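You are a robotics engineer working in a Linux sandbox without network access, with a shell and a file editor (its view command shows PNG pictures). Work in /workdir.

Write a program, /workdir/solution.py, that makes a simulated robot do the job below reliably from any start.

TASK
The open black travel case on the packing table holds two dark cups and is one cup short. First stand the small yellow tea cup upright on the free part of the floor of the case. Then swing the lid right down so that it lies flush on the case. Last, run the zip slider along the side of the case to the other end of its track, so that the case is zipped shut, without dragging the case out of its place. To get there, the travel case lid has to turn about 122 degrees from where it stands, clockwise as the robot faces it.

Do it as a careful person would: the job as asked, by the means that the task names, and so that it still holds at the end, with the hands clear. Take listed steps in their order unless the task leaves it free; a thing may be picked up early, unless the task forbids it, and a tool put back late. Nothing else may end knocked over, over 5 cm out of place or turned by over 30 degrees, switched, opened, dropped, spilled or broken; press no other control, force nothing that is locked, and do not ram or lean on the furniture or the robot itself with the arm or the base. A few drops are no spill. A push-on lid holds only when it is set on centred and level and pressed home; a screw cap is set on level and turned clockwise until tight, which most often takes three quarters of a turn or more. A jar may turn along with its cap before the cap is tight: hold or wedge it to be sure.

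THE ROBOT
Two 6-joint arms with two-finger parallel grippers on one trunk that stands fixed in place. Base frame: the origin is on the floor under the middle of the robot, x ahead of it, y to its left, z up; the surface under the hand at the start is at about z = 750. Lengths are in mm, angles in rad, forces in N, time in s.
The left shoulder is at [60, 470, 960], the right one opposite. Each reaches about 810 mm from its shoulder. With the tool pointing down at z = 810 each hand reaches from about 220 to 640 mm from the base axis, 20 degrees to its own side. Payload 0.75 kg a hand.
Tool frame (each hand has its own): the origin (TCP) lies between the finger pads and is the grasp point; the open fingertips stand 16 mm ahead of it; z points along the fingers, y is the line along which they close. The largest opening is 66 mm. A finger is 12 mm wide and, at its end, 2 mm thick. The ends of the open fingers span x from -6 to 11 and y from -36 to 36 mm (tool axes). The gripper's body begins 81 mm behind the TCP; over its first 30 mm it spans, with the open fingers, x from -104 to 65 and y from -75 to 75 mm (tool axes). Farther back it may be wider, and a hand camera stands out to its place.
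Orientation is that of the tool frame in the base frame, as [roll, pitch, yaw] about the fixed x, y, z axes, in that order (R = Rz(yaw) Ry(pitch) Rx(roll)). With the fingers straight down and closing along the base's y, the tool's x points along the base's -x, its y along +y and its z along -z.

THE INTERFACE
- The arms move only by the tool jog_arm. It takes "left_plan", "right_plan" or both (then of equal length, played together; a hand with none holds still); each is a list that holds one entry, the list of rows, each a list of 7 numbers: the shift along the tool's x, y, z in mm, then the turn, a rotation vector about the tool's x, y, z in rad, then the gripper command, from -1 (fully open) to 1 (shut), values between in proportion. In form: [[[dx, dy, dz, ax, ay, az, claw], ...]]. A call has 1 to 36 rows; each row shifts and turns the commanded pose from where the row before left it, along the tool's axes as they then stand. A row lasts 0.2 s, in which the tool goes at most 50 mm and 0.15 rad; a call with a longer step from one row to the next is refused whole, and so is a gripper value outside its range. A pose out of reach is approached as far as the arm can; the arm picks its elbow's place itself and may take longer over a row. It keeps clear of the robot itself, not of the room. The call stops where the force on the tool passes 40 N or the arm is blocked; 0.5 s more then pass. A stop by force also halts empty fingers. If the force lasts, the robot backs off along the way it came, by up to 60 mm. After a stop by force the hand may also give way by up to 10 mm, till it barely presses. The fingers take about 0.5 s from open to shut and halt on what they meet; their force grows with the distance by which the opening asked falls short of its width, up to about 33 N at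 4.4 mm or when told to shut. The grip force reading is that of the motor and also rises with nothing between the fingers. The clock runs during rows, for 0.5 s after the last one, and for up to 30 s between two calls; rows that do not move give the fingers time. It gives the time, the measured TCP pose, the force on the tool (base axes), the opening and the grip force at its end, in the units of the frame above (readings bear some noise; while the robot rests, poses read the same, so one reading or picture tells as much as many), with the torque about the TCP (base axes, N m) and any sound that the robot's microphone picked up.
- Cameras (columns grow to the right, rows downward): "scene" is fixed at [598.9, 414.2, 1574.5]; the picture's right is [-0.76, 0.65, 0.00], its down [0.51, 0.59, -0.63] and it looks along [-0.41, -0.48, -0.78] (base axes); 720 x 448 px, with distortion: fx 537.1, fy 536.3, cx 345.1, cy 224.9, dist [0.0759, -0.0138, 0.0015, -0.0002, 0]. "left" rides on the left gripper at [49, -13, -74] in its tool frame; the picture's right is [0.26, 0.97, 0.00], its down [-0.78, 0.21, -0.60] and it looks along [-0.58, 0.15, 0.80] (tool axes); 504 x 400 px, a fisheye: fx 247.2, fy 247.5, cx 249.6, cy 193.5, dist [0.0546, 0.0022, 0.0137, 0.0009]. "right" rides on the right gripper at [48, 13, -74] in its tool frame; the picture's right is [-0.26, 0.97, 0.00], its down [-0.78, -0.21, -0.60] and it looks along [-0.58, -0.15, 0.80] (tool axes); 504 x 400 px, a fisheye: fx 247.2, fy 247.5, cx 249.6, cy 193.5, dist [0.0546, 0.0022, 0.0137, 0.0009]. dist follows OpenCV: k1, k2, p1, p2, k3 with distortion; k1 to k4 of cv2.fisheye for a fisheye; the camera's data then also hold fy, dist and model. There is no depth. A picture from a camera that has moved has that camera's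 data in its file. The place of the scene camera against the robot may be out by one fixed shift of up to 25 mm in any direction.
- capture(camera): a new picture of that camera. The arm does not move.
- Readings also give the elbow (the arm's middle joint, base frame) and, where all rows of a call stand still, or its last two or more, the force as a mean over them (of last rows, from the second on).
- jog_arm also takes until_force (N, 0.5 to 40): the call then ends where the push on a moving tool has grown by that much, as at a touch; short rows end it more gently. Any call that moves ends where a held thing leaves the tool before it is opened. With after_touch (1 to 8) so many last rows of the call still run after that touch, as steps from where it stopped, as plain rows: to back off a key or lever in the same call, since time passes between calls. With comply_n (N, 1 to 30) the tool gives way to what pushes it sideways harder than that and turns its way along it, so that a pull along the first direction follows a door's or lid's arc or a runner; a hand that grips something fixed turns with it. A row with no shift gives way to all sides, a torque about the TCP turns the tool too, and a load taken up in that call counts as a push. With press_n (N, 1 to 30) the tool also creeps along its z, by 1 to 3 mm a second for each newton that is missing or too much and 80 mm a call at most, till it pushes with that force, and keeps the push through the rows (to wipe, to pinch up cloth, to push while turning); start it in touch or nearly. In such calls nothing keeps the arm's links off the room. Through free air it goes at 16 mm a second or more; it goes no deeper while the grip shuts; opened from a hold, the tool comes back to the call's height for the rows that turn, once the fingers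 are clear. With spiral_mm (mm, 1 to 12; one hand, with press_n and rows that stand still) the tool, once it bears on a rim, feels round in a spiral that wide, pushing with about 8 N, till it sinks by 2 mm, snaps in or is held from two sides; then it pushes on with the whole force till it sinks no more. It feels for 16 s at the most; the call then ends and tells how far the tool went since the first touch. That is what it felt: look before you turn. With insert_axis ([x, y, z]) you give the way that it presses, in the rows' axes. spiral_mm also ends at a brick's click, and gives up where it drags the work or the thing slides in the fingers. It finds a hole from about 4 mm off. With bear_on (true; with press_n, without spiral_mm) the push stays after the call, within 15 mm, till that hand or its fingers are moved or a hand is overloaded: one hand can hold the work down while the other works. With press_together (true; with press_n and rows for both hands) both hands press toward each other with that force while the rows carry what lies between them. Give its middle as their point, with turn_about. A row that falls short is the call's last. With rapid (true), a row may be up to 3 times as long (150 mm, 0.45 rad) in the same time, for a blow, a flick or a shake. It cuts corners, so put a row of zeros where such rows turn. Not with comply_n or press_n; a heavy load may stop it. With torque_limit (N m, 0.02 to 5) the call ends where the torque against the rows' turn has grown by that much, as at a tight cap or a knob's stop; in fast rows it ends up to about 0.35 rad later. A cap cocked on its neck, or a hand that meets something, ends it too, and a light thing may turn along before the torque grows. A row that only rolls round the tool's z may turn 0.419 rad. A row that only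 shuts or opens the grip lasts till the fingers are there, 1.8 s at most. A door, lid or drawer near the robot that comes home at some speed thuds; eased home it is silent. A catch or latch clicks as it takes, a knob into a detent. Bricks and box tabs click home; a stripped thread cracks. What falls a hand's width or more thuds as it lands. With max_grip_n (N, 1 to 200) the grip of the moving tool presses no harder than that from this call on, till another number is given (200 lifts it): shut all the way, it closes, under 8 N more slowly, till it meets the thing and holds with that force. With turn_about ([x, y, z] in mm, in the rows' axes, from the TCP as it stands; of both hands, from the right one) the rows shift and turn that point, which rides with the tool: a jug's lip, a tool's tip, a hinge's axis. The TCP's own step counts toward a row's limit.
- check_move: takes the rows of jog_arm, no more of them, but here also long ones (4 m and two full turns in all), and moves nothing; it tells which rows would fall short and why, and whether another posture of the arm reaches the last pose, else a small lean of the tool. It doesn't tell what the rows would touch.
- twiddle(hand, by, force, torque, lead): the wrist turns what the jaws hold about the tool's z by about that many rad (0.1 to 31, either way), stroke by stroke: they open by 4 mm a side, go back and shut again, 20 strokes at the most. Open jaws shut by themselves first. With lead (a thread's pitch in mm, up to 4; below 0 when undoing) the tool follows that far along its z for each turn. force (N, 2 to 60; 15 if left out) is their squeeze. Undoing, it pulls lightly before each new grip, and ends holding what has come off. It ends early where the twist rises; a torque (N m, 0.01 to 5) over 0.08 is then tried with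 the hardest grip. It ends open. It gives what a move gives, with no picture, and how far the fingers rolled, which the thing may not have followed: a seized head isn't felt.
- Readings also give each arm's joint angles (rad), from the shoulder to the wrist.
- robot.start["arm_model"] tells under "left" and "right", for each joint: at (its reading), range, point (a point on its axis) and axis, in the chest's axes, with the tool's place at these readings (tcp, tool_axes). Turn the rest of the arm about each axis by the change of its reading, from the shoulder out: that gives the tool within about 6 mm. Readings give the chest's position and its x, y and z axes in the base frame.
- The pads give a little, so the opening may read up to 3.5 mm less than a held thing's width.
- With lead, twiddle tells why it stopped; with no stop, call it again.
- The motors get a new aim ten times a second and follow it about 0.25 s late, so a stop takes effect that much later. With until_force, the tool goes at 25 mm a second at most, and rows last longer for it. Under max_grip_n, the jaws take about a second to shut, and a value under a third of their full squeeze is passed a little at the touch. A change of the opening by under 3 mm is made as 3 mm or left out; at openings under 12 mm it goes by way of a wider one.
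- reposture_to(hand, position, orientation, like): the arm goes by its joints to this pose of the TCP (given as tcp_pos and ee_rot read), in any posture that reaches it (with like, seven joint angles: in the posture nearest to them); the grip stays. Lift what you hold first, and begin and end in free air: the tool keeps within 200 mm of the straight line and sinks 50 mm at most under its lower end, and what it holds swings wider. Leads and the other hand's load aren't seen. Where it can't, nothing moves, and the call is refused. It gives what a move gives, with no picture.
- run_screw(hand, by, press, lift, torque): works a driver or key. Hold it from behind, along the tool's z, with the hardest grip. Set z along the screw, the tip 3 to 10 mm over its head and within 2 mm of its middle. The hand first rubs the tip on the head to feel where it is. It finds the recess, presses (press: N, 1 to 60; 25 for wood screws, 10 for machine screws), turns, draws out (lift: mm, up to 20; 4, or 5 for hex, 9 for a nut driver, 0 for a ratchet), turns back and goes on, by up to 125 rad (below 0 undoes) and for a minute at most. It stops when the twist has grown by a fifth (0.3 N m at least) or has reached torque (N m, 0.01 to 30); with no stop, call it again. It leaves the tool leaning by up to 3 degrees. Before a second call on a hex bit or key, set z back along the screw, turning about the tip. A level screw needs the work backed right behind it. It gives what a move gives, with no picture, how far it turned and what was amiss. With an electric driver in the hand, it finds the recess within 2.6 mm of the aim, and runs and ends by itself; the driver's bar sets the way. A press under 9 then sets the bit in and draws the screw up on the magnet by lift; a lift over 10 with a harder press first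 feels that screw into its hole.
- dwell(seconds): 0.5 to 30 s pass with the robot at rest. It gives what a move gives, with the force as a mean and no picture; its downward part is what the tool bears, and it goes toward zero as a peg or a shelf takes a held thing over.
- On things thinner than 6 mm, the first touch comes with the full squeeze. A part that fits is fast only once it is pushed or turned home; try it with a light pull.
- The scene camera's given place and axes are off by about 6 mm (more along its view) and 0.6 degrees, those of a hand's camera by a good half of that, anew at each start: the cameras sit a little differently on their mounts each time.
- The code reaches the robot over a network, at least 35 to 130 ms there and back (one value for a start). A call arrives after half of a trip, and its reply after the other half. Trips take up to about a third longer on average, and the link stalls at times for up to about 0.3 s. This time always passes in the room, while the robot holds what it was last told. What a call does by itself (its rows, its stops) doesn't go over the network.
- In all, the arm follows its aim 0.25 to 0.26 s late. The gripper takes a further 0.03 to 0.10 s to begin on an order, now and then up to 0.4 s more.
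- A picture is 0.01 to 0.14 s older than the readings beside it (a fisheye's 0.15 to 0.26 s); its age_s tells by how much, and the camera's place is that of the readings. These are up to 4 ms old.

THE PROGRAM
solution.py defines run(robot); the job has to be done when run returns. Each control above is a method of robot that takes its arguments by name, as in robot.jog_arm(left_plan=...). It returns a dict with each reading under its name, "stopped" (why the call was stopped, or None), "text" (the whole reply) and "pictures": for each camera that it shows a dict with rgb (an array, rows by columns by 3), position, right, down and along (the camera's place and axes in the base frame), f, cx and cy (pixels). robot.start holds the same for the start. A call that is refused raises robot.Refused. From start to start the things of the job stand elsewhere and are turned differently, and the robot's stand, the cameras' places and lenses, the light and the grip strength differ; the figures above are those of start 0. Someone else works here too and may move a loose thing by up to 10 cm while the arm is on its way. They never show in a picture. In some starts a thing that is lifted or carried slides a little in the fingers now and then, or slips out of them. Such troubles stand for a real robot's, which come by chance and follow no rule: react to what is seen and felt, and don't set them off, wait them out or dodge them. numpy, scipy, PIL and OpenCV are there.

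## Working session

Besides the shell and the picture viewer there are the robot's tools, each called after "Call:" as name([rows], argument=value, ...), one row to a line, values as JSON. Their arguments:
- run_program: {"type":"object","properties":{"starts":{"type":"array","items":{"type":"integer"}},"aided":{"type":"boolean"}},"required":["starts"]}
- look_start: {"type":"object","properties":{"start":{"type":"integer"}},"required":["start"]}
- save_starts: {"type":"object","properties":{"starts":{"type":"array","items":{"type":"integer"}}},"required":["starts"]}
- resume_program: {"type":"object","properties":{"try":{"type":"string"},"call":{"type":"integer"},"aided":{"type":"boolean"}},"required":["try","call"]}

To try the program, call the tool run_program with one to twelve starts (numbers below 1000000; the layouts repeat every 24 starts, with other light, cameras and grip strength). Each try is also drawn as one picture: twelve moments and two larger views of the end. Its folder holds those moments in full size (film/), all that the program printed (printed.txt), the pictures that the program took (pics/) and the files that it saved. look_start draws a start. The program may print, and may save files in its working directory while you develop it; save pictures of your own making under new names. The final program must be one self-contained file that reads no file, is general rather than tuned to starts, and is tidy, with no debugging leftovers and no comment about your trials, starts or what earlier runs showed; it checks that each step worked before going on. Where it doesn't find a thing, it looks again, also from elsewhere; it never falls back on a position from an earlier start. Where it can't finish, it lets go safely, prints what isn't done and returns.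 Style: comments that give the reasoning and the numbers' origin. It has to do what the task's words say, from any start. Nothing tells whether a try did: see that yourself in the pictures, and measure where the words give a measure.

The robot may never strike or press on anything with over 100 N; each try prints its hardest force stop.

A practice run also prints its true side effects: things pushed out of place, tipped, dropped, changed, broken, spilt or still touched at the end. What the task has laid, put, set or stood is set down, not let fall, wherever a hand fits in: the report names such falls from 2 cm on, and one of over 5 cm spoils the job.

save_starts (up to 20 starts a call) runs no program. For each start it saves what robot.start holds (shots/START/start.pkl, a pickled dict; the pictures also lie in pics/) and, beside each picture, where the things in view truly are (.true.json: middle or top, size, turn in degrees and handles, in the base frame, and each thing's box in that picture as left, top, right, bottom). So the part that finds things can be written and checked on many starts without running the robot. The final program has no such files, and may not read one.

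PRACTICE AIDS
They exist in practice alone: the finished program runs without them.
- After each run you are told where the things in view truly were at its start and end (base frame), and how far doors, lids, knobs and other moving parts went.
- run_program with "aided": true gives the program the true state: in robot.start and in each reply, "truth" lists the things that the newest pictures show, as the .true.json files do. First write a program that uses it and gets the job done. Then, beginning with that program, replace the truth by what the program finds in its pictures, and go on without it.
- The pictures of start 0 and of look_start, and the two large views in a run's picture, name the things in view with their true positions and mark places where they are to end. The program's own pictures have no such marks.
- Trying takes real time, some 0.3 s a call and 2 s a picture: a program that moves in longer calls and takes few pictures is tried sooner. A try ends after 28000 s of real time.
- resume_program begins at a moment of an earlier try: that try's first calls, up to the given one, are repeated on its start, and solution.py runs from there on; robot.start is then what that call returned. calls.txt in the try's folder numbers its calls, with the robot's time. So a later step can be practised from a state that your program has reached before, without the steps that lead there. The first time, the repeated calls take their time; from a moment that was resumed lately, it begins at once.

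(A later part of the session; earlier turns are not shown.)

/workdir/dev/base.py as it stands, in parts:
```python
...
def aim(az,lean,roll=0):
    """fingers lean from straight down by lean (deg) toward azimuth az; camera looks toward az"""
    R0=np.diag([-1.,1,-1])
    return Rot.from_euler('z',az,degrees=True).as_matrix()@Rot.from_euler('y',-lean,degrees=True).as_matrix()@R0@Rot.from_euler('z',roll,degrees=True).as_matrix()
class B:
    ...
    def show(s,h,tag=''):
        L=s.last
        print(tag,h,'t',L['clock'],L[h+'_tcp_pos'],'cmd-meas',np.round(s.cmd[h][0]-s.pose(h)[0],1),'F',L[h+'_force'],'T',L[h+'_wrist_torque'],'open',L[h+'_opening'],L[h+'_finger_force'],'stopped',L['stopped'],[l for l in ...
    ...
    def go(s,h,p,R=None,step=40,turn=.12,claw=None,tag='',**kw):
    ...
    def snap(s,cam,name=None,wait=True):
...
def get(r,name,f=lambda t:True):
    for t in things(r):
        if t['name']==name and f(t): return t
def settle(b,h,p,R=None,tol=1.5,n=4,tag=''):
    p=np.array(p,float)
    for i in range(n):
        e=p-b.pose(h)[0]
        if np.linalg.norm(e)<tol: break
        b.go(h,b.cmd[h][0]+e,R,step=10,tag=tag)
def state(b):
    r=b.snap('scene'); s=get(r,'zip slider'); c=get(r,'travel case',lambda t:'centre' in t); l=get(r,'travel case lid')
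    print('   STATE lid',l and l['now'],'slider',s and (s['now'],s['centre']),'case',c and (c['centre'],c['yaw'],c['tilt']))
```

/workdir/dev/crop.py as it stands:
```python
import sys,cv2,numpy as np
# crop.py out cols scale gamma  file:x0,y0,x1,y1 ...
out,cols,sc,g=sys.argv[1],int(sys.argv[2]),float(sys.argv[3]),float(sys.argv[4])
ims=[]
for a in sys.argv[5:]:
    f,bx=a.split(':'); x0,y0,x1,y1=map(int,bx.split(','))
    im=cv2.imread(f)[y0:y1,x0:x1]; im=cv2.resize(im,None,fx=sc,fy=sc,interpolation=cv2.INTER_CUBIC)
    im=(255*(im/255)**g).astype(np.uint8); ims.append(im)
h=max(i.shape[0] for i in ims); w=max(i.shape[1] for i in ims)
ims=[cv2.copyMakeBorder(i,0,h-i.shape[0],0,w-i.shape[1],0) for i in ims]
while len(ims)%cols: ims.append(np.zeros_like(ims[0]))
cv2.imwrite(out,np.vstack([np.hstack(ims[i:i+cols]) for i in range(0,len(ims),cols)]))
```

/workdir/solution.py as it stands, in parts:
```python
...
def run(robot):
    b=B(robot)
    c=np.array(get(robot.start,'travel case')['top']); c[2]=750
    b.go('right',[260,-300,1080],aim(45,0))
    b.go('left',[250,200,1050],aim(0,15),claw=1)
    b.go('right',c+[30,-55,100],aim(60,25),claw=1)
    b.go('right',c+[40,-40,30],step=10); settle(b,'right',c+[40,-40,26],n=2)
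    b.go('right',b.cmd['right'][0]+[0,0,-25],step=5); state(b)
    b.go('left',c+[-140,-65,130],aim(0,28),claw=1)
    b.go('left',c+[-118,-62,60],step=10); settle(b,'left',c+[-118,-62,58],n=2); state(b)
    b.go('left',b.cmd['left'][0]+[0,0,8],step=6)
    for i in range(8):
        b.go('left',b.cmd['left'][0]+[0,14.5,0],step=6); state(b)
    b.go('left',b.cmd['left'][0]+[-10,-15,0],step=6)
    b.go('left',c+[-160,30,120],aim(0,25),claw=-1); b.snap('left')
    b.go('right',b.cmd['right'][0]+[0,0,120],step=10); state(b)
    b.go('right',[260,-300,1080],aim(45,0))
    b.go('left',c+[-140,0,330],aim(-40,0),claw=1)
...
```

Call:
run_program(starts=[1], aided=true)

```text
start 1: the program ran to its end; ended at 81 s after 75 calls; force stops 0; side effects: none; picture: runs/009_start1/film.png
truly, at the start (base frame, mm): tea cup middle [292.0, -127.0, 767.0], turned -29.0 degrees; travel case top [400.0, 100.0, 755.0], turned 1.0 degrees; travel case lid middle [399.0, 295.0, 868.0], turned to 125.0 degrees (shut 0.0, open 125.0); zip slider middle [301.0, 55.0, 798.0], slid to 95.0 (shut 0.0, open 95.0); travel case middle [400.0, 100.0, 773.0], turned 0.0 degrees; tea cup middle [368.0, 140.0, 771.0], turned 1.0 degrees; tea cup middle [432.0, 135.0, 771.0], turned 1.0 degrees; pressed tea button middle [530.0, -125.0, 761.0], turned -90.0 degrees; tea dish middle [530.0, -140.0, 759.0], turned -90.0 degrees; pressed tea button middle [530.0, -155.0, 761.0], turned -90.0 degrees; dial middle [530.0, 350.0, 798.0], turned to 0.0 degrees (shut 0.0, open 355.0)
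truly, at the end (base frame, mm): tea cup middle [292.0, -127.0, 767.0], turned -29.0 degrees; travel case lid middle [398.0, 104.0, 835.0], turned to 3.5 degrees (shut 0.0, open 125.0); zip slider middle [299.0, 61.0, 798.0], slid to 95.0 (shut 0.0, open 95.0); tea cup middle [368.0, 144.0, 771.0], turned -1.0 degrees; travel case middle [399.0, 103.0, 773.0], turned -2.0 degrees; dial middle [530.0, 350.0, 798.0], turned to 0.0 degrees (shut 0.0, open 355.0); tea timer middle [530.0, 350.0, 767.0], turned -90.0 degrees; tasting bowl middle [540.0, -290.0, 773.0], turned -90.0 degrees; small gift box lid middle [560.0, -470.0, 837.0], turned -88.0 degrees; tea dish middle [530.0, -140.0, 759.0], turned -90.0 degrees
truly, parts that move: travel case lid turns from 0 (shut) to 125 (open) degrees: 125 at the start, 2.6 to 125 on the way, 3.5 at the end; zip slider slides from 0 (shut) to 95 (open) mm: 95 at the start, 95 to 95 on the way, 95 at the end; dial turns from 0 (shut) to 355 (open) degrees: 0 at the start, 0 to 0 on the way, 0 at the end; tea scale tare button slides from 0 (shut) to 2 (open) mm: -0 at the start, -0 to -0 on the way, -0 at the end
0.08, -0.05] open 66.0 0.1 stopped None []
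 left t 58.4 [262.5, 126.9, 844.8] cmd-meas [-2.5  3.1 -4.8] F [1.9, -2.0, 7.4] T [0.33, 0.05, 0.24] open 66.0 0.0 stopped None []
 left t 60.7 [260.2, 131.1, 936.7] cmd-meas [-0.2 -1.1 13.3] F [-0.3, -1.0, -7.6] T [-0.23, -0.17, -0.06] open 0.0 23.0 stopped None []
 left t 62.9 [398.1, 69.9, 920.4] cmd-meas [ 1.9  0.1 -0.4] F [-12.5, 13.1, -0.7] T [0.18, 0.0, 0.0] open 0.0 22.5 stopped None []
 left t 66.1 [400.3, 67.5, 877.1] cmd-meas [-0.3  2.5 -7.1] F [1.9, -2.1, 5.8] T [0.31, 0.28, -0.04] open 0.0 22.6 stopped None []
   STATE lid 4.0 slider (95.0, [300.0, 58.0, 798.0]) case ([399.0, 101.0, 773.0], -1.0, 0)
 left t 67.3 [401.0, 66.7, 869.8] cmd-meas [-1.   3.3 -9.8] F [2.8, -3.2, 12.0] T [0.42, 0.36, 0.01] open 0.0 22.7 stopped None []
   STATE lid 2.7 slider (95.0, [300.0, 57.0, 798.0]) case ([400.0, 101.0, 773.0], -1.0, 0)
 left t 68.3 [402.5, 64.7, 869.6] cmd-meas [ -2.5   5.3 -17.6] F [1.7, -2.7, 16.5] T [0.46, 0.31, 0.0] open 0.0 22.9 stopped None []
   STATE lid 2.7 slider (95.0, [302.0, 55.0, 798.0]) case ([401.0, 99.0, 773.0], -1.0, 0)
 left t 69.3 [404.3, 62.7, 869.7] cmd-meas [ -4.3   7.3 -25.7] F [-1.1, -0.9, 21.7] T [0.47, 0.32, -0.02] open 0.0 22.7 stopped None []
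   STATE lid 2.6 slider (95.0, [304.0, 53.0, 798.0]) case ([403.0, 96.0, 773.0], -1.0, 0)
 left t 70.3 [406.5, 60.7, 869.6] cmd-meas [ -6.5   9.3 -33.6] F [0.3, -1.4, 28.4] T [0.52, 0.35, -0.03] open 0.0 22.5 stopped None []
   STATE lid 2.6 slider (95.0, [306.0, 50.0, 798.0]) case ([405.0, 94.0, 773.0], -1.0, 0)
 left t 71.3 [408.3, 58.5, 869.5] cmd-meas [ -8.3  11.5 -41.5] F [-2.0, 1.9, 32.2] T [0.51, 0.36, -0.03] open 0.0 22.2 stopped None []
   STATE lid 2.6 slider (95.0, [308.0, 48.0, 798.0]) case ([407.0, 92.0, 773.0], -1.0, 0)
 left t 75.2 [397.9, 71.1, 899.4] cmd-meas [ 2.1 -1.1 20.6] F [-0.2, -0.3, -9.4] T [-0.32, -0.27, 0.02] open 0.0 22.1 stopped None []
   STATE lid 3.5 slider (95.0, [299.0, 61.0, 798.0]) case ([399.0, 103.0, 773.0], -2.0, 0)
 left t 77.4 [262.3, 127.9, 941.9] cmd-meas [-2.3  2.1  8.1] F [8.5, -14.3, -1.3] T [-0.42, -0.06, -0.09] open 66.0 0.0 stopped None []
 left t 78.5 [264.3, 128.5, 847.8] cmd-meas [-4.3  1.5 -7.8] F [1.1, -1.6, 6.4] T [0.28, 0.02, 0.14] open 66.0 0.1 stopped None []
 left t 80.9 [258.3, 132.2, 938.7] cmd-meas [ 1.7 -2.2 11.3] F [1.1, -1.0, -9.5] T [-0.31, -0.2, -0.1] open 0.0 22.5 stopped None []
   STATE lid 3.5 slider (95.0, [299.0, 61.0, 798.0]) case ([399.0, 103.0, 773.0], -2.0, 0)
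```

```bash
cd /workdir; cut -c1-170 runs/009_start1/printed.txt
```

```text
 right t 2.0 [260.3, -296.8, 1080.1] cmd-meas [-0.3 -3.2 -0.1] F [6.9, 7.8, 7.4] T [-0.32, 0.17, -0.03] open 66.0 0.0 stopped None []
 left t 3.1 [250.8, 197.7, 1045.2] cmd-meas [-0.8  2.3  4.8] F [7.6, -13.0, 4.6] T [0.22, 0.18, 0.05] open 0.0 22.9 stopped None []
 right t 6.1 [429.0, 41.5, 854.4] cmd-meas [ 1.   3.5 -4.4] F [-13.4, -18.2, 0.7] T [-0.14, 0.07, 0.0] open 0.0 23.2 stopped None []
 right t 8.3 [440.2, 57.5, 781.9] cmd-meas [-0.2  2.5 -1.9] F [-15.5, -20.7, 4.6] T [-0.32, 0.14, 0.05] open 0.0 22.5 stopped None []
 right t 9.1 [439.8, 60.4, 776.7] cmd-meas [ 0.   2.1 -2.6] F [-15.1, -21.5, 4.8] T [-0.34, 0.24, 0.05] open 0.0 22.5 stopped None []
 right t 10.6 [444.4, 66.1, 770.1] cmd-meas [ -4.6  -3.6 -21. ] F [-13.3, -18.9, 14.8] T [-0.4, 0.15, 0.04] open 0.0 23.0 stopped None []
   STATE lid 125.0 slider (95.0, [306.0, 56.0, 798.0]) case ([403.0, 105.0, 773.0], 2.0, 0)
 left t 12.4 [260.0, 40.2, 882.3] cmd-meas [ 0.  -5.2 -2.3] F [-3.3, 13.4, 2.1] T [0.37, 0.08, 0.23] open 0.0 23.0 stopped None []
 left t 14.6 [282.1, 35.2, 816.3] cmd-meas [-0.1  2.8 -6.3] F [-0.5, -3.7, 5.7] T [0.32, 0.02, 0.22] open 0.0 22.4 stopped None []
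 left t 15.3 [282.0, 37.2, 807.7] cmd-meas [-0.1  3.6 -6. ] F [-0.8, -3.6, 6.1] T [0.36, 0.04, 0.25] open 0.0 23.0 stopped None []
   STATE lid 125.0 slider (95.0, [306.0, 57.0, 798.0]) case ([403.0, 105.0, 773.0], 2.0, 0)
 left t 16.6 [282.0, 39.2, 806.5] cmd-meas [-0.1  1.6  3.2] F [0.3, -2.2, 0.0] T [-0.36, -0.05, -0.25] open 0.0 22.4 stopped None []
 left t 17.8 [281.2, 57.9, 795.9] cmd-meas [ 0.7 -2.6 13.8] F [3.6, -16.9, -7.3] T [0.36, 0.0, 0.22] open 0.0 22.3 stopped None []
   STATE lid 125.0 slider (95.0, [306.0, 57.0, 798.0]) case ([403.0, 105.0, 773.0], 2.0, 0)
 left t 18.9 [281.6, 71.8, 797.1] cmd-meas [ 0.3 -2.  12.6] F [3.6, -15.1, -6.4] T [0.34, -0.02, 0.28] open 0.0 22.7 stopped None []
   STATE lid 125.0 slider (95.0, [306.0, 57.0, 798.0]) case ([403.0, 106.0, 773.0], 2.0, 0)
 left t 20.2 [281.0, 86.2, 798.6] cmd-meas [ 0.9 -1.9 11.1] F [3.6, -16.2, -8.4] T [0.36, -0.02, 0.23] open 0.0 22.8 stopped None []
   STATE lid 125.0 slider (95.0, [306.0, 57.0, 798.0]) case ([403.0, 106.0, 773.0], 2.0, 0)
 left t 21.4 [281.1, 100.7, 799.0] cmd-meas [ 0.8 -1.9 10.7] F [3.5, -15.1, -7.8] T [0.34, -0.03, 0.27] open 0.0 23.0 stopped None []
   STATE lid 125.0 slider (95.0, [307.0, 57.0, 798.0]) case ([403.0, 106.0, 773.0], 2.0, 0)
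 left t 22.6 [281.6, 115.1, 799.6] cmd-meas [ 0.3 -1.8 10.1] F [4.6, -15.7, -8.1] T [0.35, -0.05, 0.23] open 0.0 22.8 stopped None []
   STATE lid 125.0 slider (95.0, [307.0, 57.0, 798.0]) case ([404.0, 106.0, 773.0], 2.0, 0)
 left t 23.8 [281.2, 129.5, 800.3] cmd-meas [ 0.7 -1.7  9.4] F [3.5, -13.5, -8.0] T [0.32, 0.0, 0.27] open 0.0 23.0 stopped None []
   STATE lid 125.0 slider (95.0, [307.0, 57.0, 798.0]) case ([404.0, 106.0, 773.0], 2.0, 0)
 left t 25.0 [281.2, 143.2, 801.2] cmd-meas [ 0.7 -0.9  8.5] F [3.7, -13.7, -7.4] T [0.32, -0.01, 0.21] open 0.0 23.2 stopped None []
   STATE lid 125.0 slider (95.0, [307.0, 57.0, 798.0]) case ([404.0, 106.0, 773.0], 2.0, 0)
 left t 26.2 [280.9, 156.9, 802.7] cmd-meas [ 1.  -0.1  7. ] F [2.8, -13.7, -8.3] T [0.35, -0.06, 0.2] open 0.0 22.8 stopped None []
   STATE lid 125.0 slider (95.0, [307.0, 57.0, 798.0]) case ([404.0, 106.0, 773.0], 2.0, 0)
 left t 27.6 [272.9, 143.2, 809.4] cmd-meas [-1.  -1.4  0.3] F [-1.8, 10.2, 0.6] T [-0.36, 0.06, -0.28] open 0.0 22.7 stopped None []
 left t 28.6 [241.3, 134.8, 858.3] cmd-meas [-1.3 -4.8 11.7] F [0.6, 1.5, -9.8] T [-0.3, -0.06, -0.16] open 65.8 0.0 stopped None []
 right t 32.6 [434.9, 57.9, 843.6] cmd-meas [ 4.9  4.6 25.5] F [-2.3, -4.4, -8.0] T [0.34, -0.14, 0.0] open 0.0 22.9 stopped None []
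   STATE lid 125.0 slider (95.0, [300.0, 58.0, 798.0]) case ([399.0, 102.0, 773.0], 0.0, 0)
 right t 35.6 [259.1, -297.2, 1078.3] cmd-meas [ 0.9 -2.8  1.7] F [7.2, 8.9, 6.3] T [0.29, -0.15, -0.06] open 0.0 22.9 stopped None []
 left t 37.6 [257.5, 100.7, 1080.7] cmd-meas [ 2.5 -0.7 -0.7] F [-7.9, 13.8, -9.2] T [-0.24, -0.19, 0.0] open 0.0 23.0 stopped None []
 left t 39.8 [398.4, 378.5, 1029.8] cmd-meas [ 1.6  2.3 -0.1] F [0.5, 0.2, 3.4] T [0.07, 0.43, 0.03] open 0.0 22.7 stopped None []
 left t 40.9 [398.8, 379.2, 934.4] cmd-meas [ 1.2  1.6 -4.7] F [1.0, -1.4, 5.7] T [0.12, 0.33, 0.04] open 0.0 22.8 stopped None []
 left t 42.7 [397.5, 329.9, 968.4] cmd-meas [ 2.5 -1.3 -2.2] F [-12.7, 6.9, -4.0] T [-0.18, -0.34, 0.01] open 0.0 23.1 stopped None []
 left t 44.2 [399.2, 286.3, 993.8] cmd-meas [ 0.8 -1.5 -1.5] F [-12.9, 7.4, -5.6] T [-0.25, -0.31, -0.01] open 0.0 22.6 stopped None []
 left t 45.8 [398.5, 237.0, 1006.4] cmd-meas [ 1.5 -1.2 -0.2] F [-12.4, 9.0, -4.9] T [-0.28, -0.28, -0.03] open 0.0 23.3 stopped None []
 left t 47.3 [399.2, 185.0, 1007.6] cmd-meas [ 0.8 -0.2 -0.7] F [-12.7, 11.7, -6.3] T [-0.33, -0.29, 0.0] open 0.0 22.8 stopped None []
 left t 48.9 [399.9, 151.2, 1002.8] cmd-meas [ 0.1  0.3 -2.8] F [2.7, -2.2, 5.5] T [0.33, 0.23, -0.04] open 0.0 22.7 stopped None []
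   STATE lid 4.0 slider (95.0, [300.0, 58.0, 798.0]) case ([399.0, 101.0, 773.0], -1.0, 0)
   STATE lid 4.0 slider (95.0, [300.0, 58.0, 798.0]) case ([399.0, 101.0, 773.0], -1.0, 0)
   STATE lid 4.0 slider (95.0, [300.0, 58.0, 798.0]) case ([399.0, 101.0, 773.0], -1.0, 0)
 left t 57.1 [261.6, 127.3, 945.0] cmd-meas [-1.6  2.7  5. ] F [5.2, -7.6, -0.7] T [-0.37, -0.08, -0.05] open 66.0 0.1 stopped None []
 left t 58.4 [262.5, 126.9, 844.8] cmd-meas [-2.5  3.1 -4.8] F [1.9, -2.0, 7.4] T [0.33, 0.05, 0.24] open 66.0 0.0 stopped None []
 left t 60.7 [260.2, 131.1, 936.7] cmd-meas [-0.2 -1.1 13.3] F [-0.3, -1.0, -7.6] T [-0.23, -0.17, -0.06] open 0.0 23.0 stopped None []
 left t 62.9 [398.1, 69.9, 920.4] cmd-meas [ 1.9  0.1 -0.4] F [-12.5, 13.1, -0.7] T [0.18, 0.0, 0.0] open 0.0 22.5 stopped None []
 left t 66.1 [400.3, 67.5, 877.1] cmd-meas [-0.3  2.5 -7.1] F [1.9, -2.1, 5.8] T [0.31, 0.28, -0.04] open 0.0 22.6 stopped None []
   STATE lid 4.0 slider (95.0, [300.0, 58.0, 798.0]) case ([399.0, 101.0, 773.0], -1.0, 0)
 left t 67.3 [401.0, 66.7, 869.8] cmd-meas [-1.   3.3 -9.8] F [2.8, -3.2, 12.0] T [0.42, 0.36, 0.01] open 0.0 22.7 stopped None []
   STATE lid 2.7 slider (95.0, [300.0, 57.0, 798.0]) case ([400.0, 101.0, 773.0], -1.0, 0)
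 left t 68.3 [402.5, 64.7, 869.6] cmd-meas [ -2.5   5.3 -17.6] F [1.7, -2.7, 16.5] T [0.46, 0.31, 0.0] open 0.0 22.9 stopped None []
   STATE lid 2.7 slider (95.0, [302.0, 55.0, 798.0]) case ([401.0, 99.0, 773.0], -1.0, 0)
 left t 69.3 [404.3, 62.7, 869.7] cmd-meas [ -4.3   7.3 -25.7] F [-1.1, -0.9, 21.7] T [0.47, 0.32, -0.02] open 0.0 22.7 stopped None []
   STATE lid 2.6 slider (95.0, [304.0, 53.0, 798.0]) case ([403.0, 96.0, 773.0], -1.0, 0)
 left t 70.3 [406.5, 60.7, 869.6] cmd-meas [ -6.5   9.3 -33.6] F [0.3, -1.4, 28.4] T [0.52, 0.35, -0.03] open 0.0 22.5 stopped None []
   STATE lid 2.6 slider (95.0, [306.0, 50.0, 798.0]) case ([405.0, 94.0, 773.0], -1.0, 0)
 left t 71.3 [408.3, 58.5, 869.5] cmd-meas [ -8.3  11.5 -41.5] F [-2.0, 1.9, 32.2] T [0.51, 0.36, -0.03] open 0.0 22.2 stopped None []
   STATE lid 2.6 slider (95.0, [308.0, 48.0, 798.0]) case ([407.0, 92.0, 773.0], -1.0, 0)
 left t 75.2 [397.9, 71.1, 899.4] cmd-meas [ 2.1 -1.1 20.6] F [-0.2, -0.3, -9.4] T [-0.32, -0.27, 0.02] open 0.0 22.1 stopped None []
   STATE lid 3.5 slider (95.0, [299.0, 61.0, 798.0]) case ([399.0, 103.0, 773.0], -2.0, 0)
 left t 77.4 [262.3, 127.9, 941.9] cmd-meas [-2.3  2.1  8.1] F [8.5, -14.3, -1.3] T [-0.42, -0.06, -0.09] open 66.0 0.0 stopped None []
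 left t 78.5 [264.3, 128.5, 847.8] cmd-meas [-4.3  1.5 -7.8] F [1.1, -1.6, 6.4] T [0.28, 0.02, 0.14] open 66.0 0.1 stopped None []
 left t 80.9 [258.3, 132.2, 938.7] cmd-meas [ 1.7 -2.2 11.3] F [1.1, -1.0, -9.5] T [-0.31, -0.2, -0.1] open 0.0 22.5 stopped None []
   STATE lid 3.5 slider (95.0, [299.0, 61.0, 798.0]) case ([399.0, 103.0, 773.0], -2.0, 0)
```

```bash
cd /workdir; sed -i 's/c+\[-118,-62,60\]/c+[-108,-62,60]/; s/c+\[-118,-62,58\]/c+[-108,-62,58]/' solution.py; grep -n "108,-62" solution.py
```

```text
72:    b.go('left',c+[-108,-62,60],step=10); settle(b,'left',c+[-108,-62,58],n=2); state(b)
```

Call:
run_program(starts=[1], aided=true)

```text
start 1: the program ran to its end; ended at 81 s after 76 calls; force stops 0; side effects: none; picture: runs/010_start1/film.png
truly, at the start (base frame, mm): tea cup middle [292.0, -127.0, 767.0], turned -29.0 degrees; travel case top [400.0, 100.0, 755.0], turned 1.0 degrees; travel case lid middle [399.0, 295.0, 868.0], turned to 125.0 degrees (shut 0.0, open 125.0); zip slider middle [301.0, 55.0, 798.0], slid to 95.0 (shut 0.0, open 95.0); travel case middle [400.0, 100.0, 773.0], turned 0.0 degrees; tea cup middle [368.0, 140.0, 771.0], turned 1.0 degrees; tea cup middle [432.0, 135.0, 771.0], turned 1.0 degrees; pressed tea button middle [530.0, -125.0, 761.0], turned -90.0 degrees; tea dish middle [530.0, -140.0, 759.0], turned -90.0 degrees; pressed tea button middle [530.0, -155.0, 761.0], turned -90.0 degrees; dial middle [530.0, 350.0, 798.0], turned to 0.0 degrees (shut 0.0, open 355.0)
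truly, at the end (base frame, mm): tea cup middle [292.0, -127.0, 767.0], turned -29.0 degrees; travel case lid middle [398.0, 95.0, 835.0], turned to 3.7 degrees (shut 0.0, open 125.0); zip slider middle [309.0, 155.0, 798.0], slid to 3.0 (shut 0.0, open 95.0); tea cup middle [374.0, 138.0, 771.0], turned -8.0 degrees; travel case middle [399.0, 93.0, 773.0], turned -9.0 degrees; dial middle [530.0, 350.0, 798.0], turned to 0.0 degrees (shut 0.0, open 355.0); tea timer middle [530.0, 350.0, 767.0], turned -90.0 degrees; tasting bowl middle [540.0, -290.0, 773.0], turned -90.0 degrees; small gift box lid middle [560.0, -470.0, 837.0], turned -88.0 degrees; tea dish middle [530.0, -140.0, 759.0], turned -90.0 degrees
truly, parts that move: travel case lid turns from 0 (shut) to 125 (open) degrees: 125 at the start, -0 to 125 on the way, 3.7 at the end; zip slider slides from 0 (shut) to 95 (open) mm: 95 at the start, 3 to 95 on the way, 3 at the end; dial turns from 0 (shut) to 355 (open) degrees: 0 at the start, 0 to 0 on the way, 0 at the end; tea scale tare button slides from 0 (shut) to 2 (open) mm: -0 at the start, -0 to -0 on the way, -0 at the end
pen 66.0 0.0 stopped None []
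 left t 58.9 [263.9, 128.1, 847.2] cmd-meas [-3.9  1.9 -7.2] F [0.8, -2.2, 6.4] T [0.31, -0.02, 0.18] open 66.0 0.1 stopped None []
 left t 61.1 [258.9, 131.7, 936.5] cmd-meas [ 1.1 -1.7 13.5] F [0.4, -1.8, -7.7] T [-0.23, -0.11, -0.03] open 0.0 22.5 stopped None []
 left t 63.3 [397.6, 69.7, 923.0] cmd-meas [ 2.4  0.3 -3. ] F [-11.9, 13.9, -2.4] T [-0.26, -0.28, -0.01] open 0.0 22.5 stopped None []
 left t 66.5 [399.3, 67.7, 877.2] cmd-meas [ 0.7  2.3 -7.2] F [0.5, -2.9, 6.2] T [0.36, 0.26, 0.02] open 0.0 23.1 stopped None []
   STATE lid 3.5 slider (3.0, [310.0, 152.0, 798.0]) case ([401.0, 90.0, 773.0], -9.0, 0)
 left t 67.8 [399.7, 67.1, 867.4] cmd-meas [ 0.3  2.9 -7.4] F [-0.3, -2.1, 7.1] T [0.31, 0.23, -0.02] open 0.0 22.4 stopped None []
   STATE lid 1.7 slider (3.0, [310.0, 152.0, 798.0]) case ([401.0, 90.0, 773.0], -9.0, 0)
 left t 68.8 [400.8, 65.8, 863.2] cmd-meas [ -0.8   4.2 -11.2] F [0.9, -0.4, 10.7] T [0.41, 0.35, 0.0] open 0.0 22.8 stopped None ['heard: thud']
   STATE lid -0.0 slider (3.0, [311.0, 151.0, 798.0]) case ([401.0, 90.0, 773.0], -9.0, 0)
 left t 69.8 [402.5, 63.9, 863.1] cmd-meas [ -2.5   6.1 -19.1] F [0.8, -1.3, 17.3] T [0.45, 0.33, 0.0] open 0.0 22.9 stopped None []
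   STATE lid -0.0 slider (3.0, [312.0, 149.0, 798.0]) case ([403.0, 88.0, 773.0], -8.0, 0)
 left t 70.8 [404.5, 61.9, 862.9] cmd-meas [ -4.5   8.1 -26.9] F [1.5, -1.9, 23.9] T [0.49, 0.38, 0.01] open 0.0 22.4 stopped None []
   STATE lid -0.0 slider (3.0, [314.0, 146.0, 798.0]) case ([405.0, 85.0, 773.0], -8.0, 0)
 left t 71.8 [406.4, 59.9, 863.2] cmd-meas [ -6.4  10.1 -35.2] F [-1.5, 0.6, 28.4] T [0.44, 0.37, 0.03] open 0.0 22.4 stopped None []
   STATE lid -0.0 slider (3.0, [316.0, 144.0, 798.0]) case ([407.0, 83.0, 773.0], -8.0, 0)
 left t 75.6 [397.7, 71.1, 900.2] cmd-meas [ 2.3 -1.1 19.8] F [0.7, 0.3, -9.2] T [-0.31, -0.3, -0.01] open 0.0 22.9 stopped None []
   STATE lid 3.7 slider (3.0, [309.0, 155.0, 798.0]) case ([399.0, 93.0, 773.0], -9.0, 0)
 left t 77.8 [265.2, 126.4, 942.3] cmd-meas [-5.2  3.6  7.7] F [7.9, -14.5, -1.8] T [-0.44, -0.07, -0.05] open 66.0 0.0 stopped None []
 left t 79.0 [262.9, 128.1, 848.2] cmd-meas [-2.9  1.9 -8.2] F [0.4, -2.1, 5.2] T [0.28, 0.02, 0.23] open 66.0 0.0 stopped None []
 left t 81.4 [257.9, 130.8, 938.7] cmd-meas [ 2.1 -0.8 11.3] F [-0.8, -0.6, -8.9] T [-0.35, -0.25, -0.08] open 0.0 22.9 stopped None []
   STATE lid 3.7 slider (3.0, [309.0, 155.0, 798.0]) case ([399.0, 93.0, 773.0], -9.0, 0)
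```

```bash
cd /workdir; cut -c1-130 runs/010_start1/printed.txt
```

```text
 right t 2.0 [260.5, -296.6, 1080.2] cmd-meas [-0.5 -3.4 -0.2] F [7.0, 8.0, 7.4] T [-0.33, 0.17, -0.03] open 66.0 0.0 stopped None
 left t 3.1 [251.0, 198.0, 1045.7] cmd-meas [-1.   2.   4.3] F [7.5, -12.9, 4.6] T [0.22, 0.18, 0.05] open 0.0 22.9 stopped None [
 right t 6.1 [429.8, 40.8, 854.4] cmd-meas [ 0.2  4.2 -4.4] F [-13.0, -19.5, 0.6] T [-0.05, -0.06, 0.0] open 0.0 22.9 stopped None
 right t 8.2 [440.4, 57.3, 782.2] cmd-meas [-0.4  2.7 -2.2] F [-15.8, -21.9, 4.7] T [-0.39, 0.16, 0.03] open 0.0 22.7 stopped None
 right t 9.0 [439.7, 61.0, 776.6] cmd-meas [-0.1  1.7 -2.8] F [-15.6, -21.6, 4.5] T [-0.32, 0.24, 0.04] open 0.0 22.5 stopped None
 right t 10.5 [444.0, 66.6, 770.2] cmd-meas [ -4.4  -3.9 -21.4] F [-12.2, -17.9, 15.0] T [-0.4, 0.19, 0.1] open 0.0 22.6 stopped N
   STATE lid 125.0 slider (95.0, [305.0, 56.0, 798.0]) case ([402.0, 103.0, 773.0], 1.0, 0)
 left t 12.3 [260.6, 40.0, 882.5] cmd-meas [-0.6 -5.  -2.5] F [-2.8, 14.3, 2.3] T [0.37, 0.09, 0.25] open 0.0 22.7 stopped None []
 left t 14.5 [292.3, 35.4, 815.9] cmd-meas [-0.3  2.6 -5.9] F [-0.8, -3.5, 5.2] T [0.33, 0.02, 0.22] open 0.0 22.5 stopped None []
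 left t 15.3 [292.7, 36.5, 808.3] cmd-meas [-1.   4.1 -6.2] F [-0.7, -3.7, 6.0] T [0.36, 0.05, 0.25] open 0.0 23.0 stopped None []
 left t 16.0 [291.8, 39.5, 805.1] cmd-meas [-0.8  2.6 -3.3] F [0.4, -5.6, 5.6] T [0.35, -0.01, 0.24] open 0.0 22.4 stopped None []
   STATE lid 125.0 slider (95.0, [305.0, 56.0, 798.0]) case ([403.0, 104.0, 773.0], 2.0, 0)
 left t 17.0 [291.1, 41.3, 804.2] cmd-meas [-0.1  0.8  5.6] F [1.9, -10.4, -3.5] T [-0.4, 0.0, -0.23] open 0.0 22.7 stopped None [
 left t 18.2 [289.4, 57.1, 798.6] cmd-meas [ 1.6 -0.5 11.2] F [4.1, -17.7, -7.0] T [0.32, 0.0, 0.23] open 0.0 22.5 stopped None []
   STATE lid 125.0 slider (88.0, [305.0, 64.0, 798.0]) case ([403.0, 104.0, 773.0], 2.0, 0)
 left t 19.4 [289.0, 71.8, 798.3] cmd-meas [ 2.  -0.7 11.5] F [4.2, -17.2, -7.6] T [0.29, -0.01, 0.22] open 0.0 22.7 stopped None 
   STATE lid 125.0 slider (75.5, [305.0, 79.0, 798.0]) case ([403.0, 105.0, 773.0], 1.0, 0)
 left t 20.6 [288.9, 86.1, 798.5] cmd-meas [ 2.1 -0.5 11.3] F [3.6, -16.3, -7.6] T [0.3, -0.01, 0.18] open 0.0 22.3 stopped None [
   STATE lid 125.0 slider (63.1, [304.0, 93.0, 798.0]) case ([403.0, 106.0, 773.0], 0.0, 0)
 left t 21.8 [289.4, 100.3, 798.6] cmd-meas [ 1.6 -0.2 11.2] F [3.8, -15.6, -8.7] T [0.33, 0.03, 0.21] open 0.0 23.0 stopped None 
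   STATE lid 125.0 slider (52.9, [305.0, 107.0, 798.0]) case ([404.0, 107.0, 773.0], -1.0, 0)
 left t 23.0 [289.7, 115.1, 799.3] cmd-meas [ 1.3 -0.5 10.5] F [4.5, -16.2, -7.8] T [0.31, -0.03, 0.25] open 0.0 22.7 stopped None
   STATE lid 125.0 slider (41.4, [306.0, 121.0, 798.0]) case ([404.0, 108.0, 773.0], -2.0, 0)
 left t 24.2 [289.4, 128.6, 801.1] cmd-meas [1.6 0.5 8.7] F [4.7, -16.2, -8.0] T [0.34, -0.04, 0.22] open 0.0 22.4 stopped None []
   STATE lid 125.0 slider (29.6, [306.0, 133.0, 798.0]) case ([404.0, 109.0, 773.0], -2.0, 0)
 left t 25.6 [289.2, 143.1, 801.9] cmd-meas [1.8 0.5 7.9] F [3.8, -14.9, -9.1] T [0.3, -0.03, 0.22] open 0.0 22.7 stopped None []
   STATE lid 125.0 slider (16.4, [307.0, 147.0, 798.0]) case ([404.0, 109.0, 773.0], -3.0, 0)
 left t 26.8 [289.4, 157.6, 802.6] cmd-meas [1.6 0.5 7.2] F [4.1, -14.9, -9.4] T [0.32, -0.01, 0.22] open 0.0 22.4 stopped None []
   STATE lid 125.0 slider (3.0, [308.0, 161.0, 798.0]) case ([404.0, 109.0, 773.0], -3.0, 0)
 left t 28.2 [281.8, 145.7, 808.2] cmd-meas [-0.8 -2.6  1.6] F [-1.5, 9.2, -1.2] T [-0.32, 0.08, -0.33] open 0.0 22.3 stopped None
 left t 29.3 [238.7, 135.8, 861.5] cmd-meas [ 1.3 -5.8  8.5] F [1.2, 1.0, -10.9] T [-0.36, -0.01, -0.21] open 65.8 0.0 stopped Non
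 right t 33.3 [434.2, 58.8, 842.8] cmd-meas [ 5.4  3.9 26. ] F [-2.5, -3.3, -9.4] T [0.39, -0.12, 0.02] open 0.0 22.9 stopped None
   STATE lid 125.0 slider (3.0, [307.0, 161.0, 798.0]) case ([400.0, 103.0, 773.0], -6.0, 0)
 right t 36.3 [260.5, -296.2, 1079.6] cmd-meas [-0.5 -3.8  0.4] F [7.4, 8.9, 6.3] T [0.27, -0.18, -0.06] open 0.0 23.0 stopped Non
 left t 38.3 [258.5, 102.1, 1079.2] cmd-meas [ 1.5 -2.1  0.8] F [-8.0, 14.1, -8.5] T [-0.18, -0.21, 0.05] open 0.0 22.7 stopped No
 left t 40.4 [398.5, 376.6, 1031.3] cmd-meas [ 1.5  4.2 -1.6] F [-5.1, 1.1, 0.9] T [0.16, 0.41, 0.01] open 0.0 22.5 stopped None [
 left t 41.6 [399.6, 379.0, 936.7] cmd-meas [ 0.4  1.8 -7. ] F [0.6, -0.9, 6.2] T [0.17, 0.29, -0.03] open 0.0 22.6 stopped None [
 left t 43.3 [399.2, 330.7, 967.4] cmd-meas [ 0.8 -2.1 -1.2] F [-12.7, 7.6, -3.0] T [-0.16, -0.33, -0.01] open 0.0 22.9 stopped No
 left t 44.9 [398.3, 286.3, 992.3] cmd-meas [ 1.7 -1.5 -0. ] F [-12.9, 7.7, -4.6] T [-0.18, -0.35, -0.04] open 0.0 22.3 stopped No
 left t 46.4 [398.9, 236.8, 1006.9] cmd-meas [ 1.1 -1.  -0.7] F [-12.2, 9.3, -5.1] T [-0.34, -0.29, -0.03] open 0.0 22.7 stopped N
 left t 48.0 [398.2, 186.4, 1007.8] cmd-meas [ 1.8 -1.6 -0.9] F [-13.6, 11.9, -6.2] T [-0.35, -0.26, 0.0] open 0.0 22.4 stopped No
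 left t 49.5 [399.8, 150.9, 1006.0] cmd-meas [ 0.2  0.6 -6. ] F [0.4, 0.5, 5.9] T [0.33, 0.27, -0.08] open 0.0 22.7 stopped None [
   STATE lid 3.5 slider (3.0, [310.0, 152.0, 798.0]) case ([401.0, 90.0, 773.0], -9.0, 0)
   STATE lid 3.5 slider (3.0, [310.0, 152.0, 798.0]) case ([401.0, 90.0, 773.0], -9.0, 0)
   STATE lid 3.5 slider (3.0, [310.0, 152.0, 798.0]) case ([401.0, 90.0, 773.0], -9.0, 0)
 left t 57.7 [260.6, 127.7, 946.0] cmd-meas [-0.6  2.3  4. ] F [4.8, -7.7, -0.5] T [-0.4, -0.09, -0.03] open 66.0 0.0 stopped None
 left t 58.9 [263.9, 128.1, 847.2] cmd-meas [-3.9  1.9 -7.2] F [0.8, -2.2, 6.4] T [0.31, -0.02, 0.18] open 66.0 0.1 stopped None [
 left t 61.1 [258.9, 131.7, 936.5] cmd-meas [ 1.1 -1.7 13.5] F [0.4, -1.8, -7.7] T [-0.23, -0.11, -0.03] open 0.0 22.5 stopped Non
 left t 63.3 [397.6, 69.7, 923.0] cmd-meas [ 2.4  0.3 -3. ] F [-11.9, 13.9, -2.4] T [-0.26, -0.28, -0.01] open 0.0 22.5 stopped No
 left t 66.5 [399.3, 67.7, 877.2] cmd-meas [ 0.7  2.3 -7.2] F [0.5, -2.9, 6.2] T [0.36, 0.26, 0.02] open 0.0 23.1 stopped None []
   STATE lid 3.5 slider (3.0, [310.0, 152.0, 798.0]) case ([401.0, 90.0, 773.0], -9.0, 0)
 left t 67.8 [399.7, 67.1, 867.4] cmd-meas [ 0.3  2.9 -7.4] F [-0.3, -2.1, 7.1] T [0.31, 0.23, -0.02] open 0.0 22.4 stopped None [
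   STATE lid 1.7 slider (3.0, [310.0, 152.0, 798.0]) case ([401.0, 90.0, 773.0], -9.0, 0)
 left t 68.8 [400.8, 65.8, 863.2] cmd-meas [ -0.8   4.2 -11.2] F [0.9, -0.4, 10.7] T [0.41, 0.35, 0.0] open 0.0 22.8 stopped None 
   STATE lid -0.0 slider (3.0, [311.0, 151.0, 798.0]) case ([401.0, 90.0, 773.0], -9.0, 0)
 left t 69.8 [402.5, 63.9, 863.1] cmd-meas [ -2.5   6.1 -19.1] F [0.8, -1.3, 17.3] T [0.45, 0.33, 0.0] open 0.0 22.9 stopped None 
   STATE lid -0.0 slider (3.0, [312.0, 149.0, 798.0]) case ([403.0, 88.0, 773.0], -8.0, 0)
 left t 70.8 [404.5, 61.9, 862.9] cmd-meas [ -4.5   8.1 -26.9] F [1.5, -1.9, 23.9] T [0.49, 0.38, 0.01] open 0.0 22.4 stopped None
   STATE lid -0.0 slider (3.0, [314.0, 146.0, 798.0]) case ([405.0, 85.0, 773.0], -8.0, 0)
 left t 71.8 [406.4, 59.9, 863.2] cmd-meas [ -6.4  10.1 -35.2] F [-1.5, 0.6, 28.4] T [0.44, 0.37, 0.03] open 0.0 22.4 stopped None
   STATE lid -0.0 slider (3.0, [316.0, 144.0, 798.0]) case ([407.0, 83.0, 773.0], -8.0, 0)
 left t 75.6 [397.7, 71.1, 900.2] cmd-meas [ 2.3 -1.1 19.8] F [0.7, 0.3, -9.2] T [-0.31, -0.3, -0.01] open 0.0 22.9 stopped None [
   STATE lid 3.7 slider (3.0, [309.0, 155.0, 798.0]) case ([399.0, 93.0, 773.0], -9.0, 0)
 left t 77.8 [265.2, 126.4, 942.3] cmd-meas [-5.2  3.6  7.7] F [7.9, -14.5, -1.8] T [-0.44, -0.07, -0.05] open 66.0 0.0 stopped No
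 left t 79.0 [262.9, 128.1, 848.2] cmd-meas [-2.9  1.9 -8.2] F [0.4, -2.1, 5.2] T [0.28, 0.02, 0.23] open 66.0 0.0 stopped None []
 left t 81.4 [257.9, 130.8, 938.7] cmd-meas [ 2.1 -0.8 11.3] F [-0.8, -0.6, -8.9] T [-0.35, -0.25, -0.08] open 0.0 22.9 stopped No
   STATE lid 3.7 slider (3.0, [309.0, 155.0, 798.0]) case ([399.0, 93.0, 773.0], -9.0, 0)
```

```bash
cd /workdir; cat runs/010_start1/calls.txt | sed -n 40,62p | cut -c1-150; python dev/crop.py pics/c.png 2 4 0.5 $(for f in $(ls runs/010_start1/pics/*left.png | tail -3); do echo $f:130,80,380,260; done)
```

```text
40 43.3 s jog_arm
41 44.9 s jog_arm
42 46.4 s jog_arm
43 48.0 s jog_arm
44 49.5 s jog_arm
45 51.1 s dwell
46 51.1 s capture
47 52.7 s dwell
48 52.8 s capture
49 54.3 s dwell
50 54.4 s capture
51 57.7 s jog_arm
52 58.9 s jog_arm
53 59.9 s dwell
54 60.0 s capture
55 61.1 s jog_arm
56 63.3 s jog_arm
57 66.5 s jog_arm
58 66.6 s capture
59 67.8 s jog_arm
60 67.8 s capture
61 68.8 s jog_arm
62 68.8 s capture
```

View /workdir/pics/c.png

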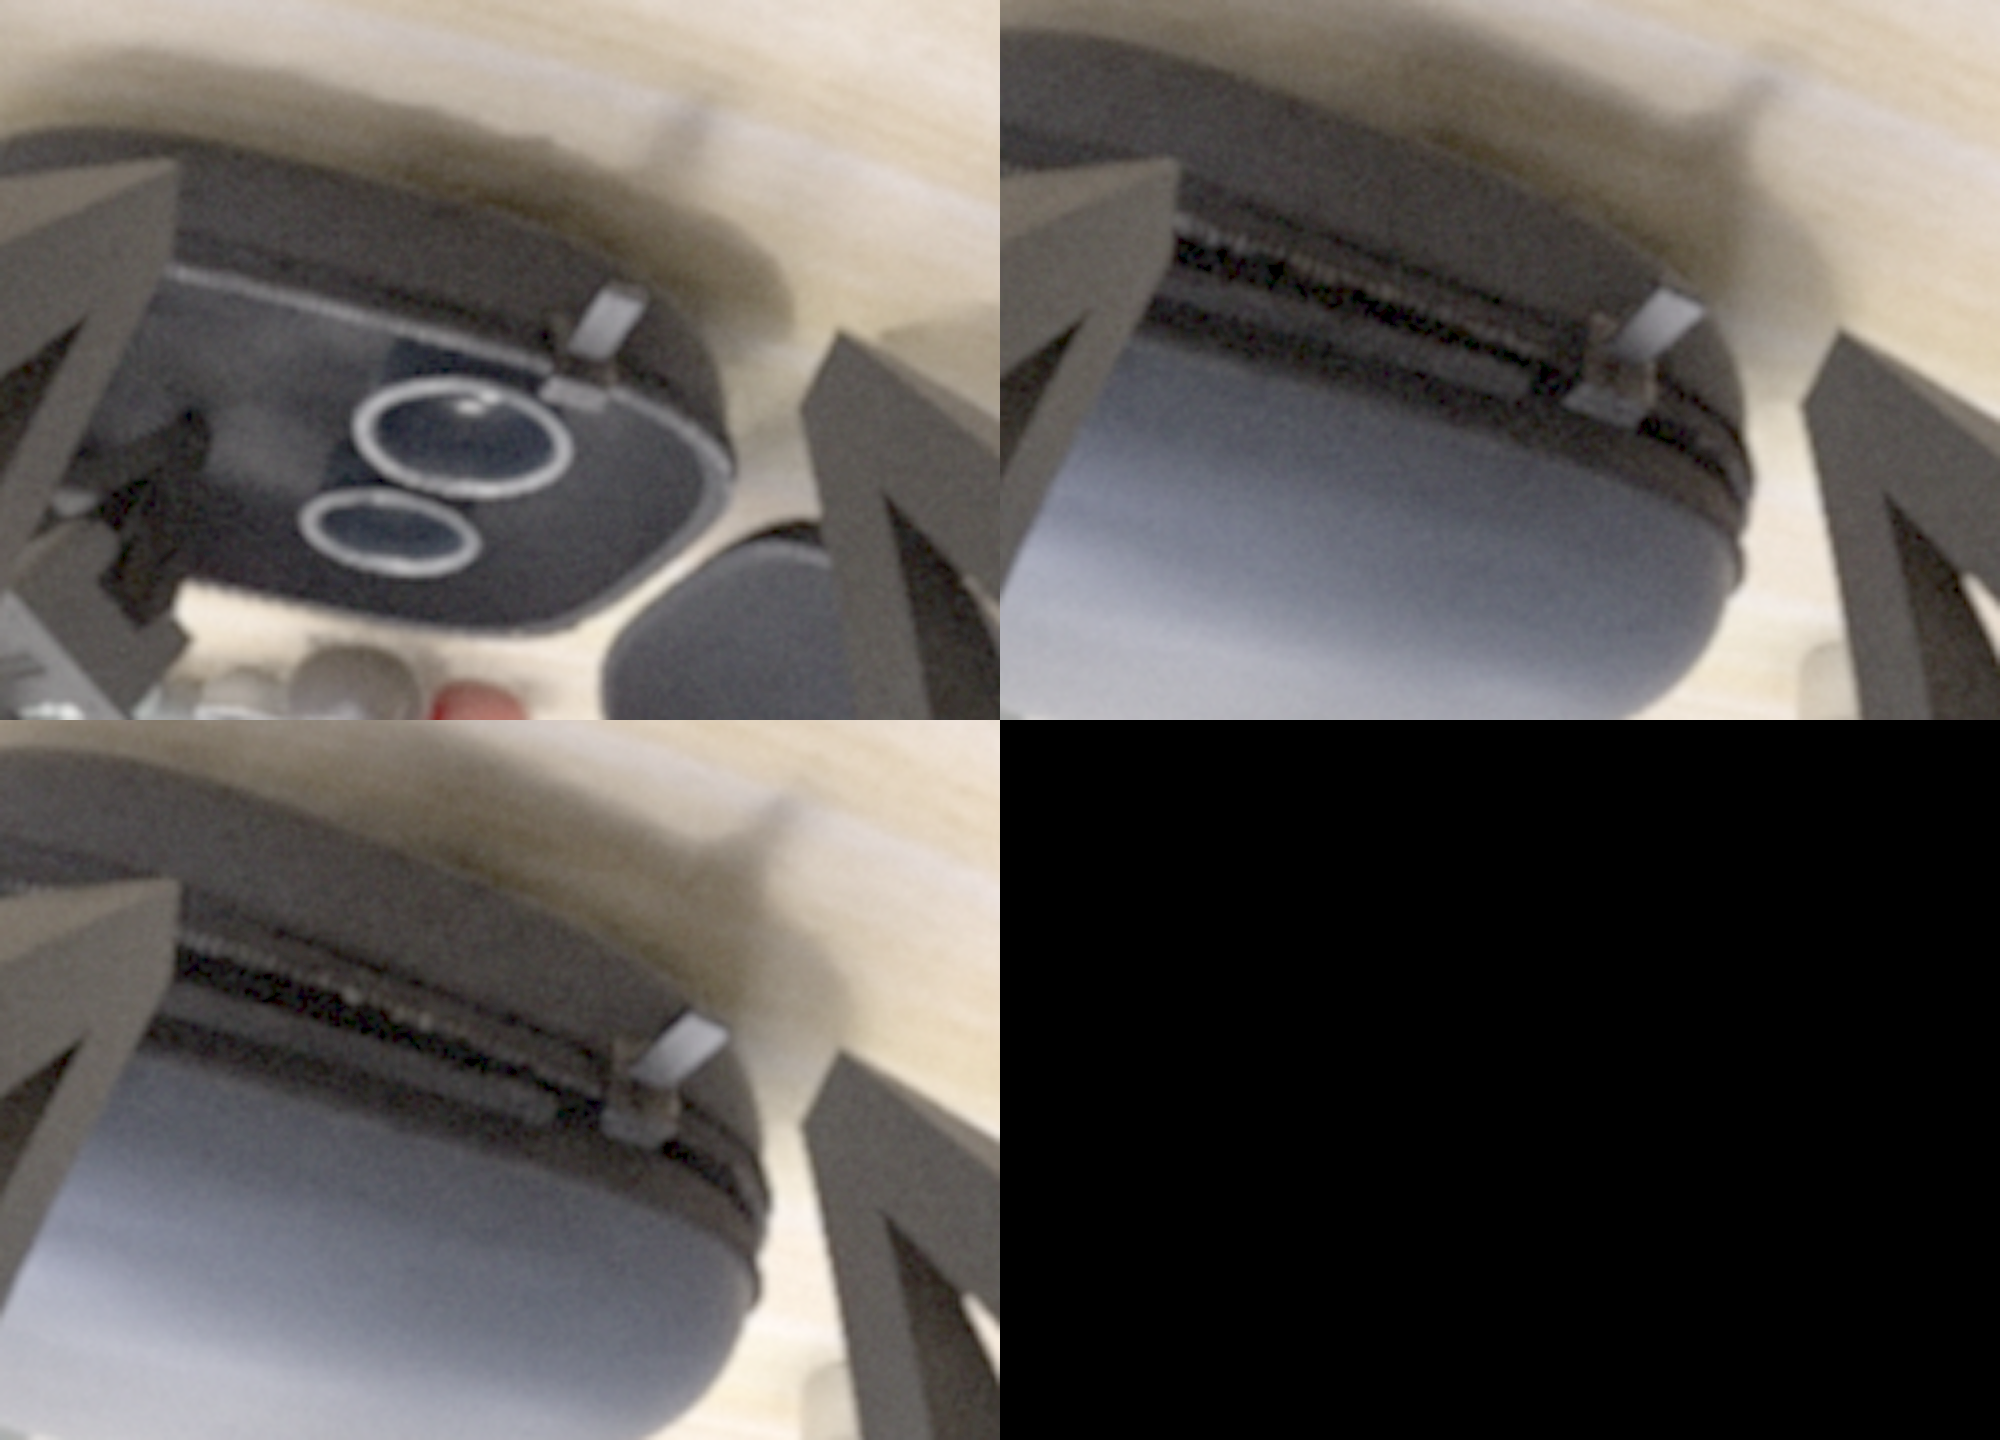

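```bash
cd /workdir; cat dev/base.py > solution.py; cat >> solution.py <<'E'
def run(robot):
    b=B(robot); r=b.snap('scene')
    t=get(r,'travel case',lambda t:'centre' in t); c=np.array(t['centre'])-[0,0,23]; yaw=t['yaw']; Rc=Rot.from_euler('z',yaw,degrees=True).as_matrix()
    b.cmd['left']=(np.array([260,130,840.]),aim(0,25)); b.claw['right']=1
    b.go('left',[220,170,900],aim(yaw,28),claw=0)
    b.go('right',c+Rc@[25,-45,150],aim(62,25),claw=1)
    b.go('right',c+Rc@[25,-45,125],step=10)
    def press():
        b.go('right',b.cmd['right'][0]+[0,0,-32],step=4); state(b)
    def release():
        b.go('right',b.cmd['right'][0]+[0,0,32],step=4)
    press()
    b.go('right',b.cmd['right'][0]+[0,0,-4],step=4); state(b)
    r=b.snap('scene'); s=np.array(get(r,'zip slider')['handles'][0])
    R=aim(yaw,28); p=s+[0,0,-2]-R@[3,0,12]-[0.5,-3.5,-2]
    b.go('left',p+[-15,0,30],R); b.go('left',p,step=6); settle(b,'left',p); b.snap('left')
    b.go('left',b.cmd['left'][0],claw=1,max_grip_n=15); b.last=robot.dwell(seconds=1); b.show('left'); state(b)
    b.go('left',b.cmd['left'][0]+[0,0,10],step=4)
    b.go('left',b.cmd['left'][0]+Rc@[0,10,0],step=3); state(b)
    b.go('right',b.cmd['right'][0]+[0,0,45],step=4); state(b); b.go('right',b.cmd['right'][0]+[0,0,-45],step=4); state(b)
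    b.go('left',b.cmd['left'][0]+Rc@[0,-12,0],step=3); state(b)
    for i in range(7):
        b.go('left',b.cmd['left'][0]+Rc@[0,-2,0],step=1); state(b)
        b.go('right',b.cmd['right'][0]+[0,0,45],step=4); state(b); b.go('right',b.cmd['right'][0]+[0,0,-45],step=4); state(b)
    b.snap('left')
E
```

```text
(no output)
```

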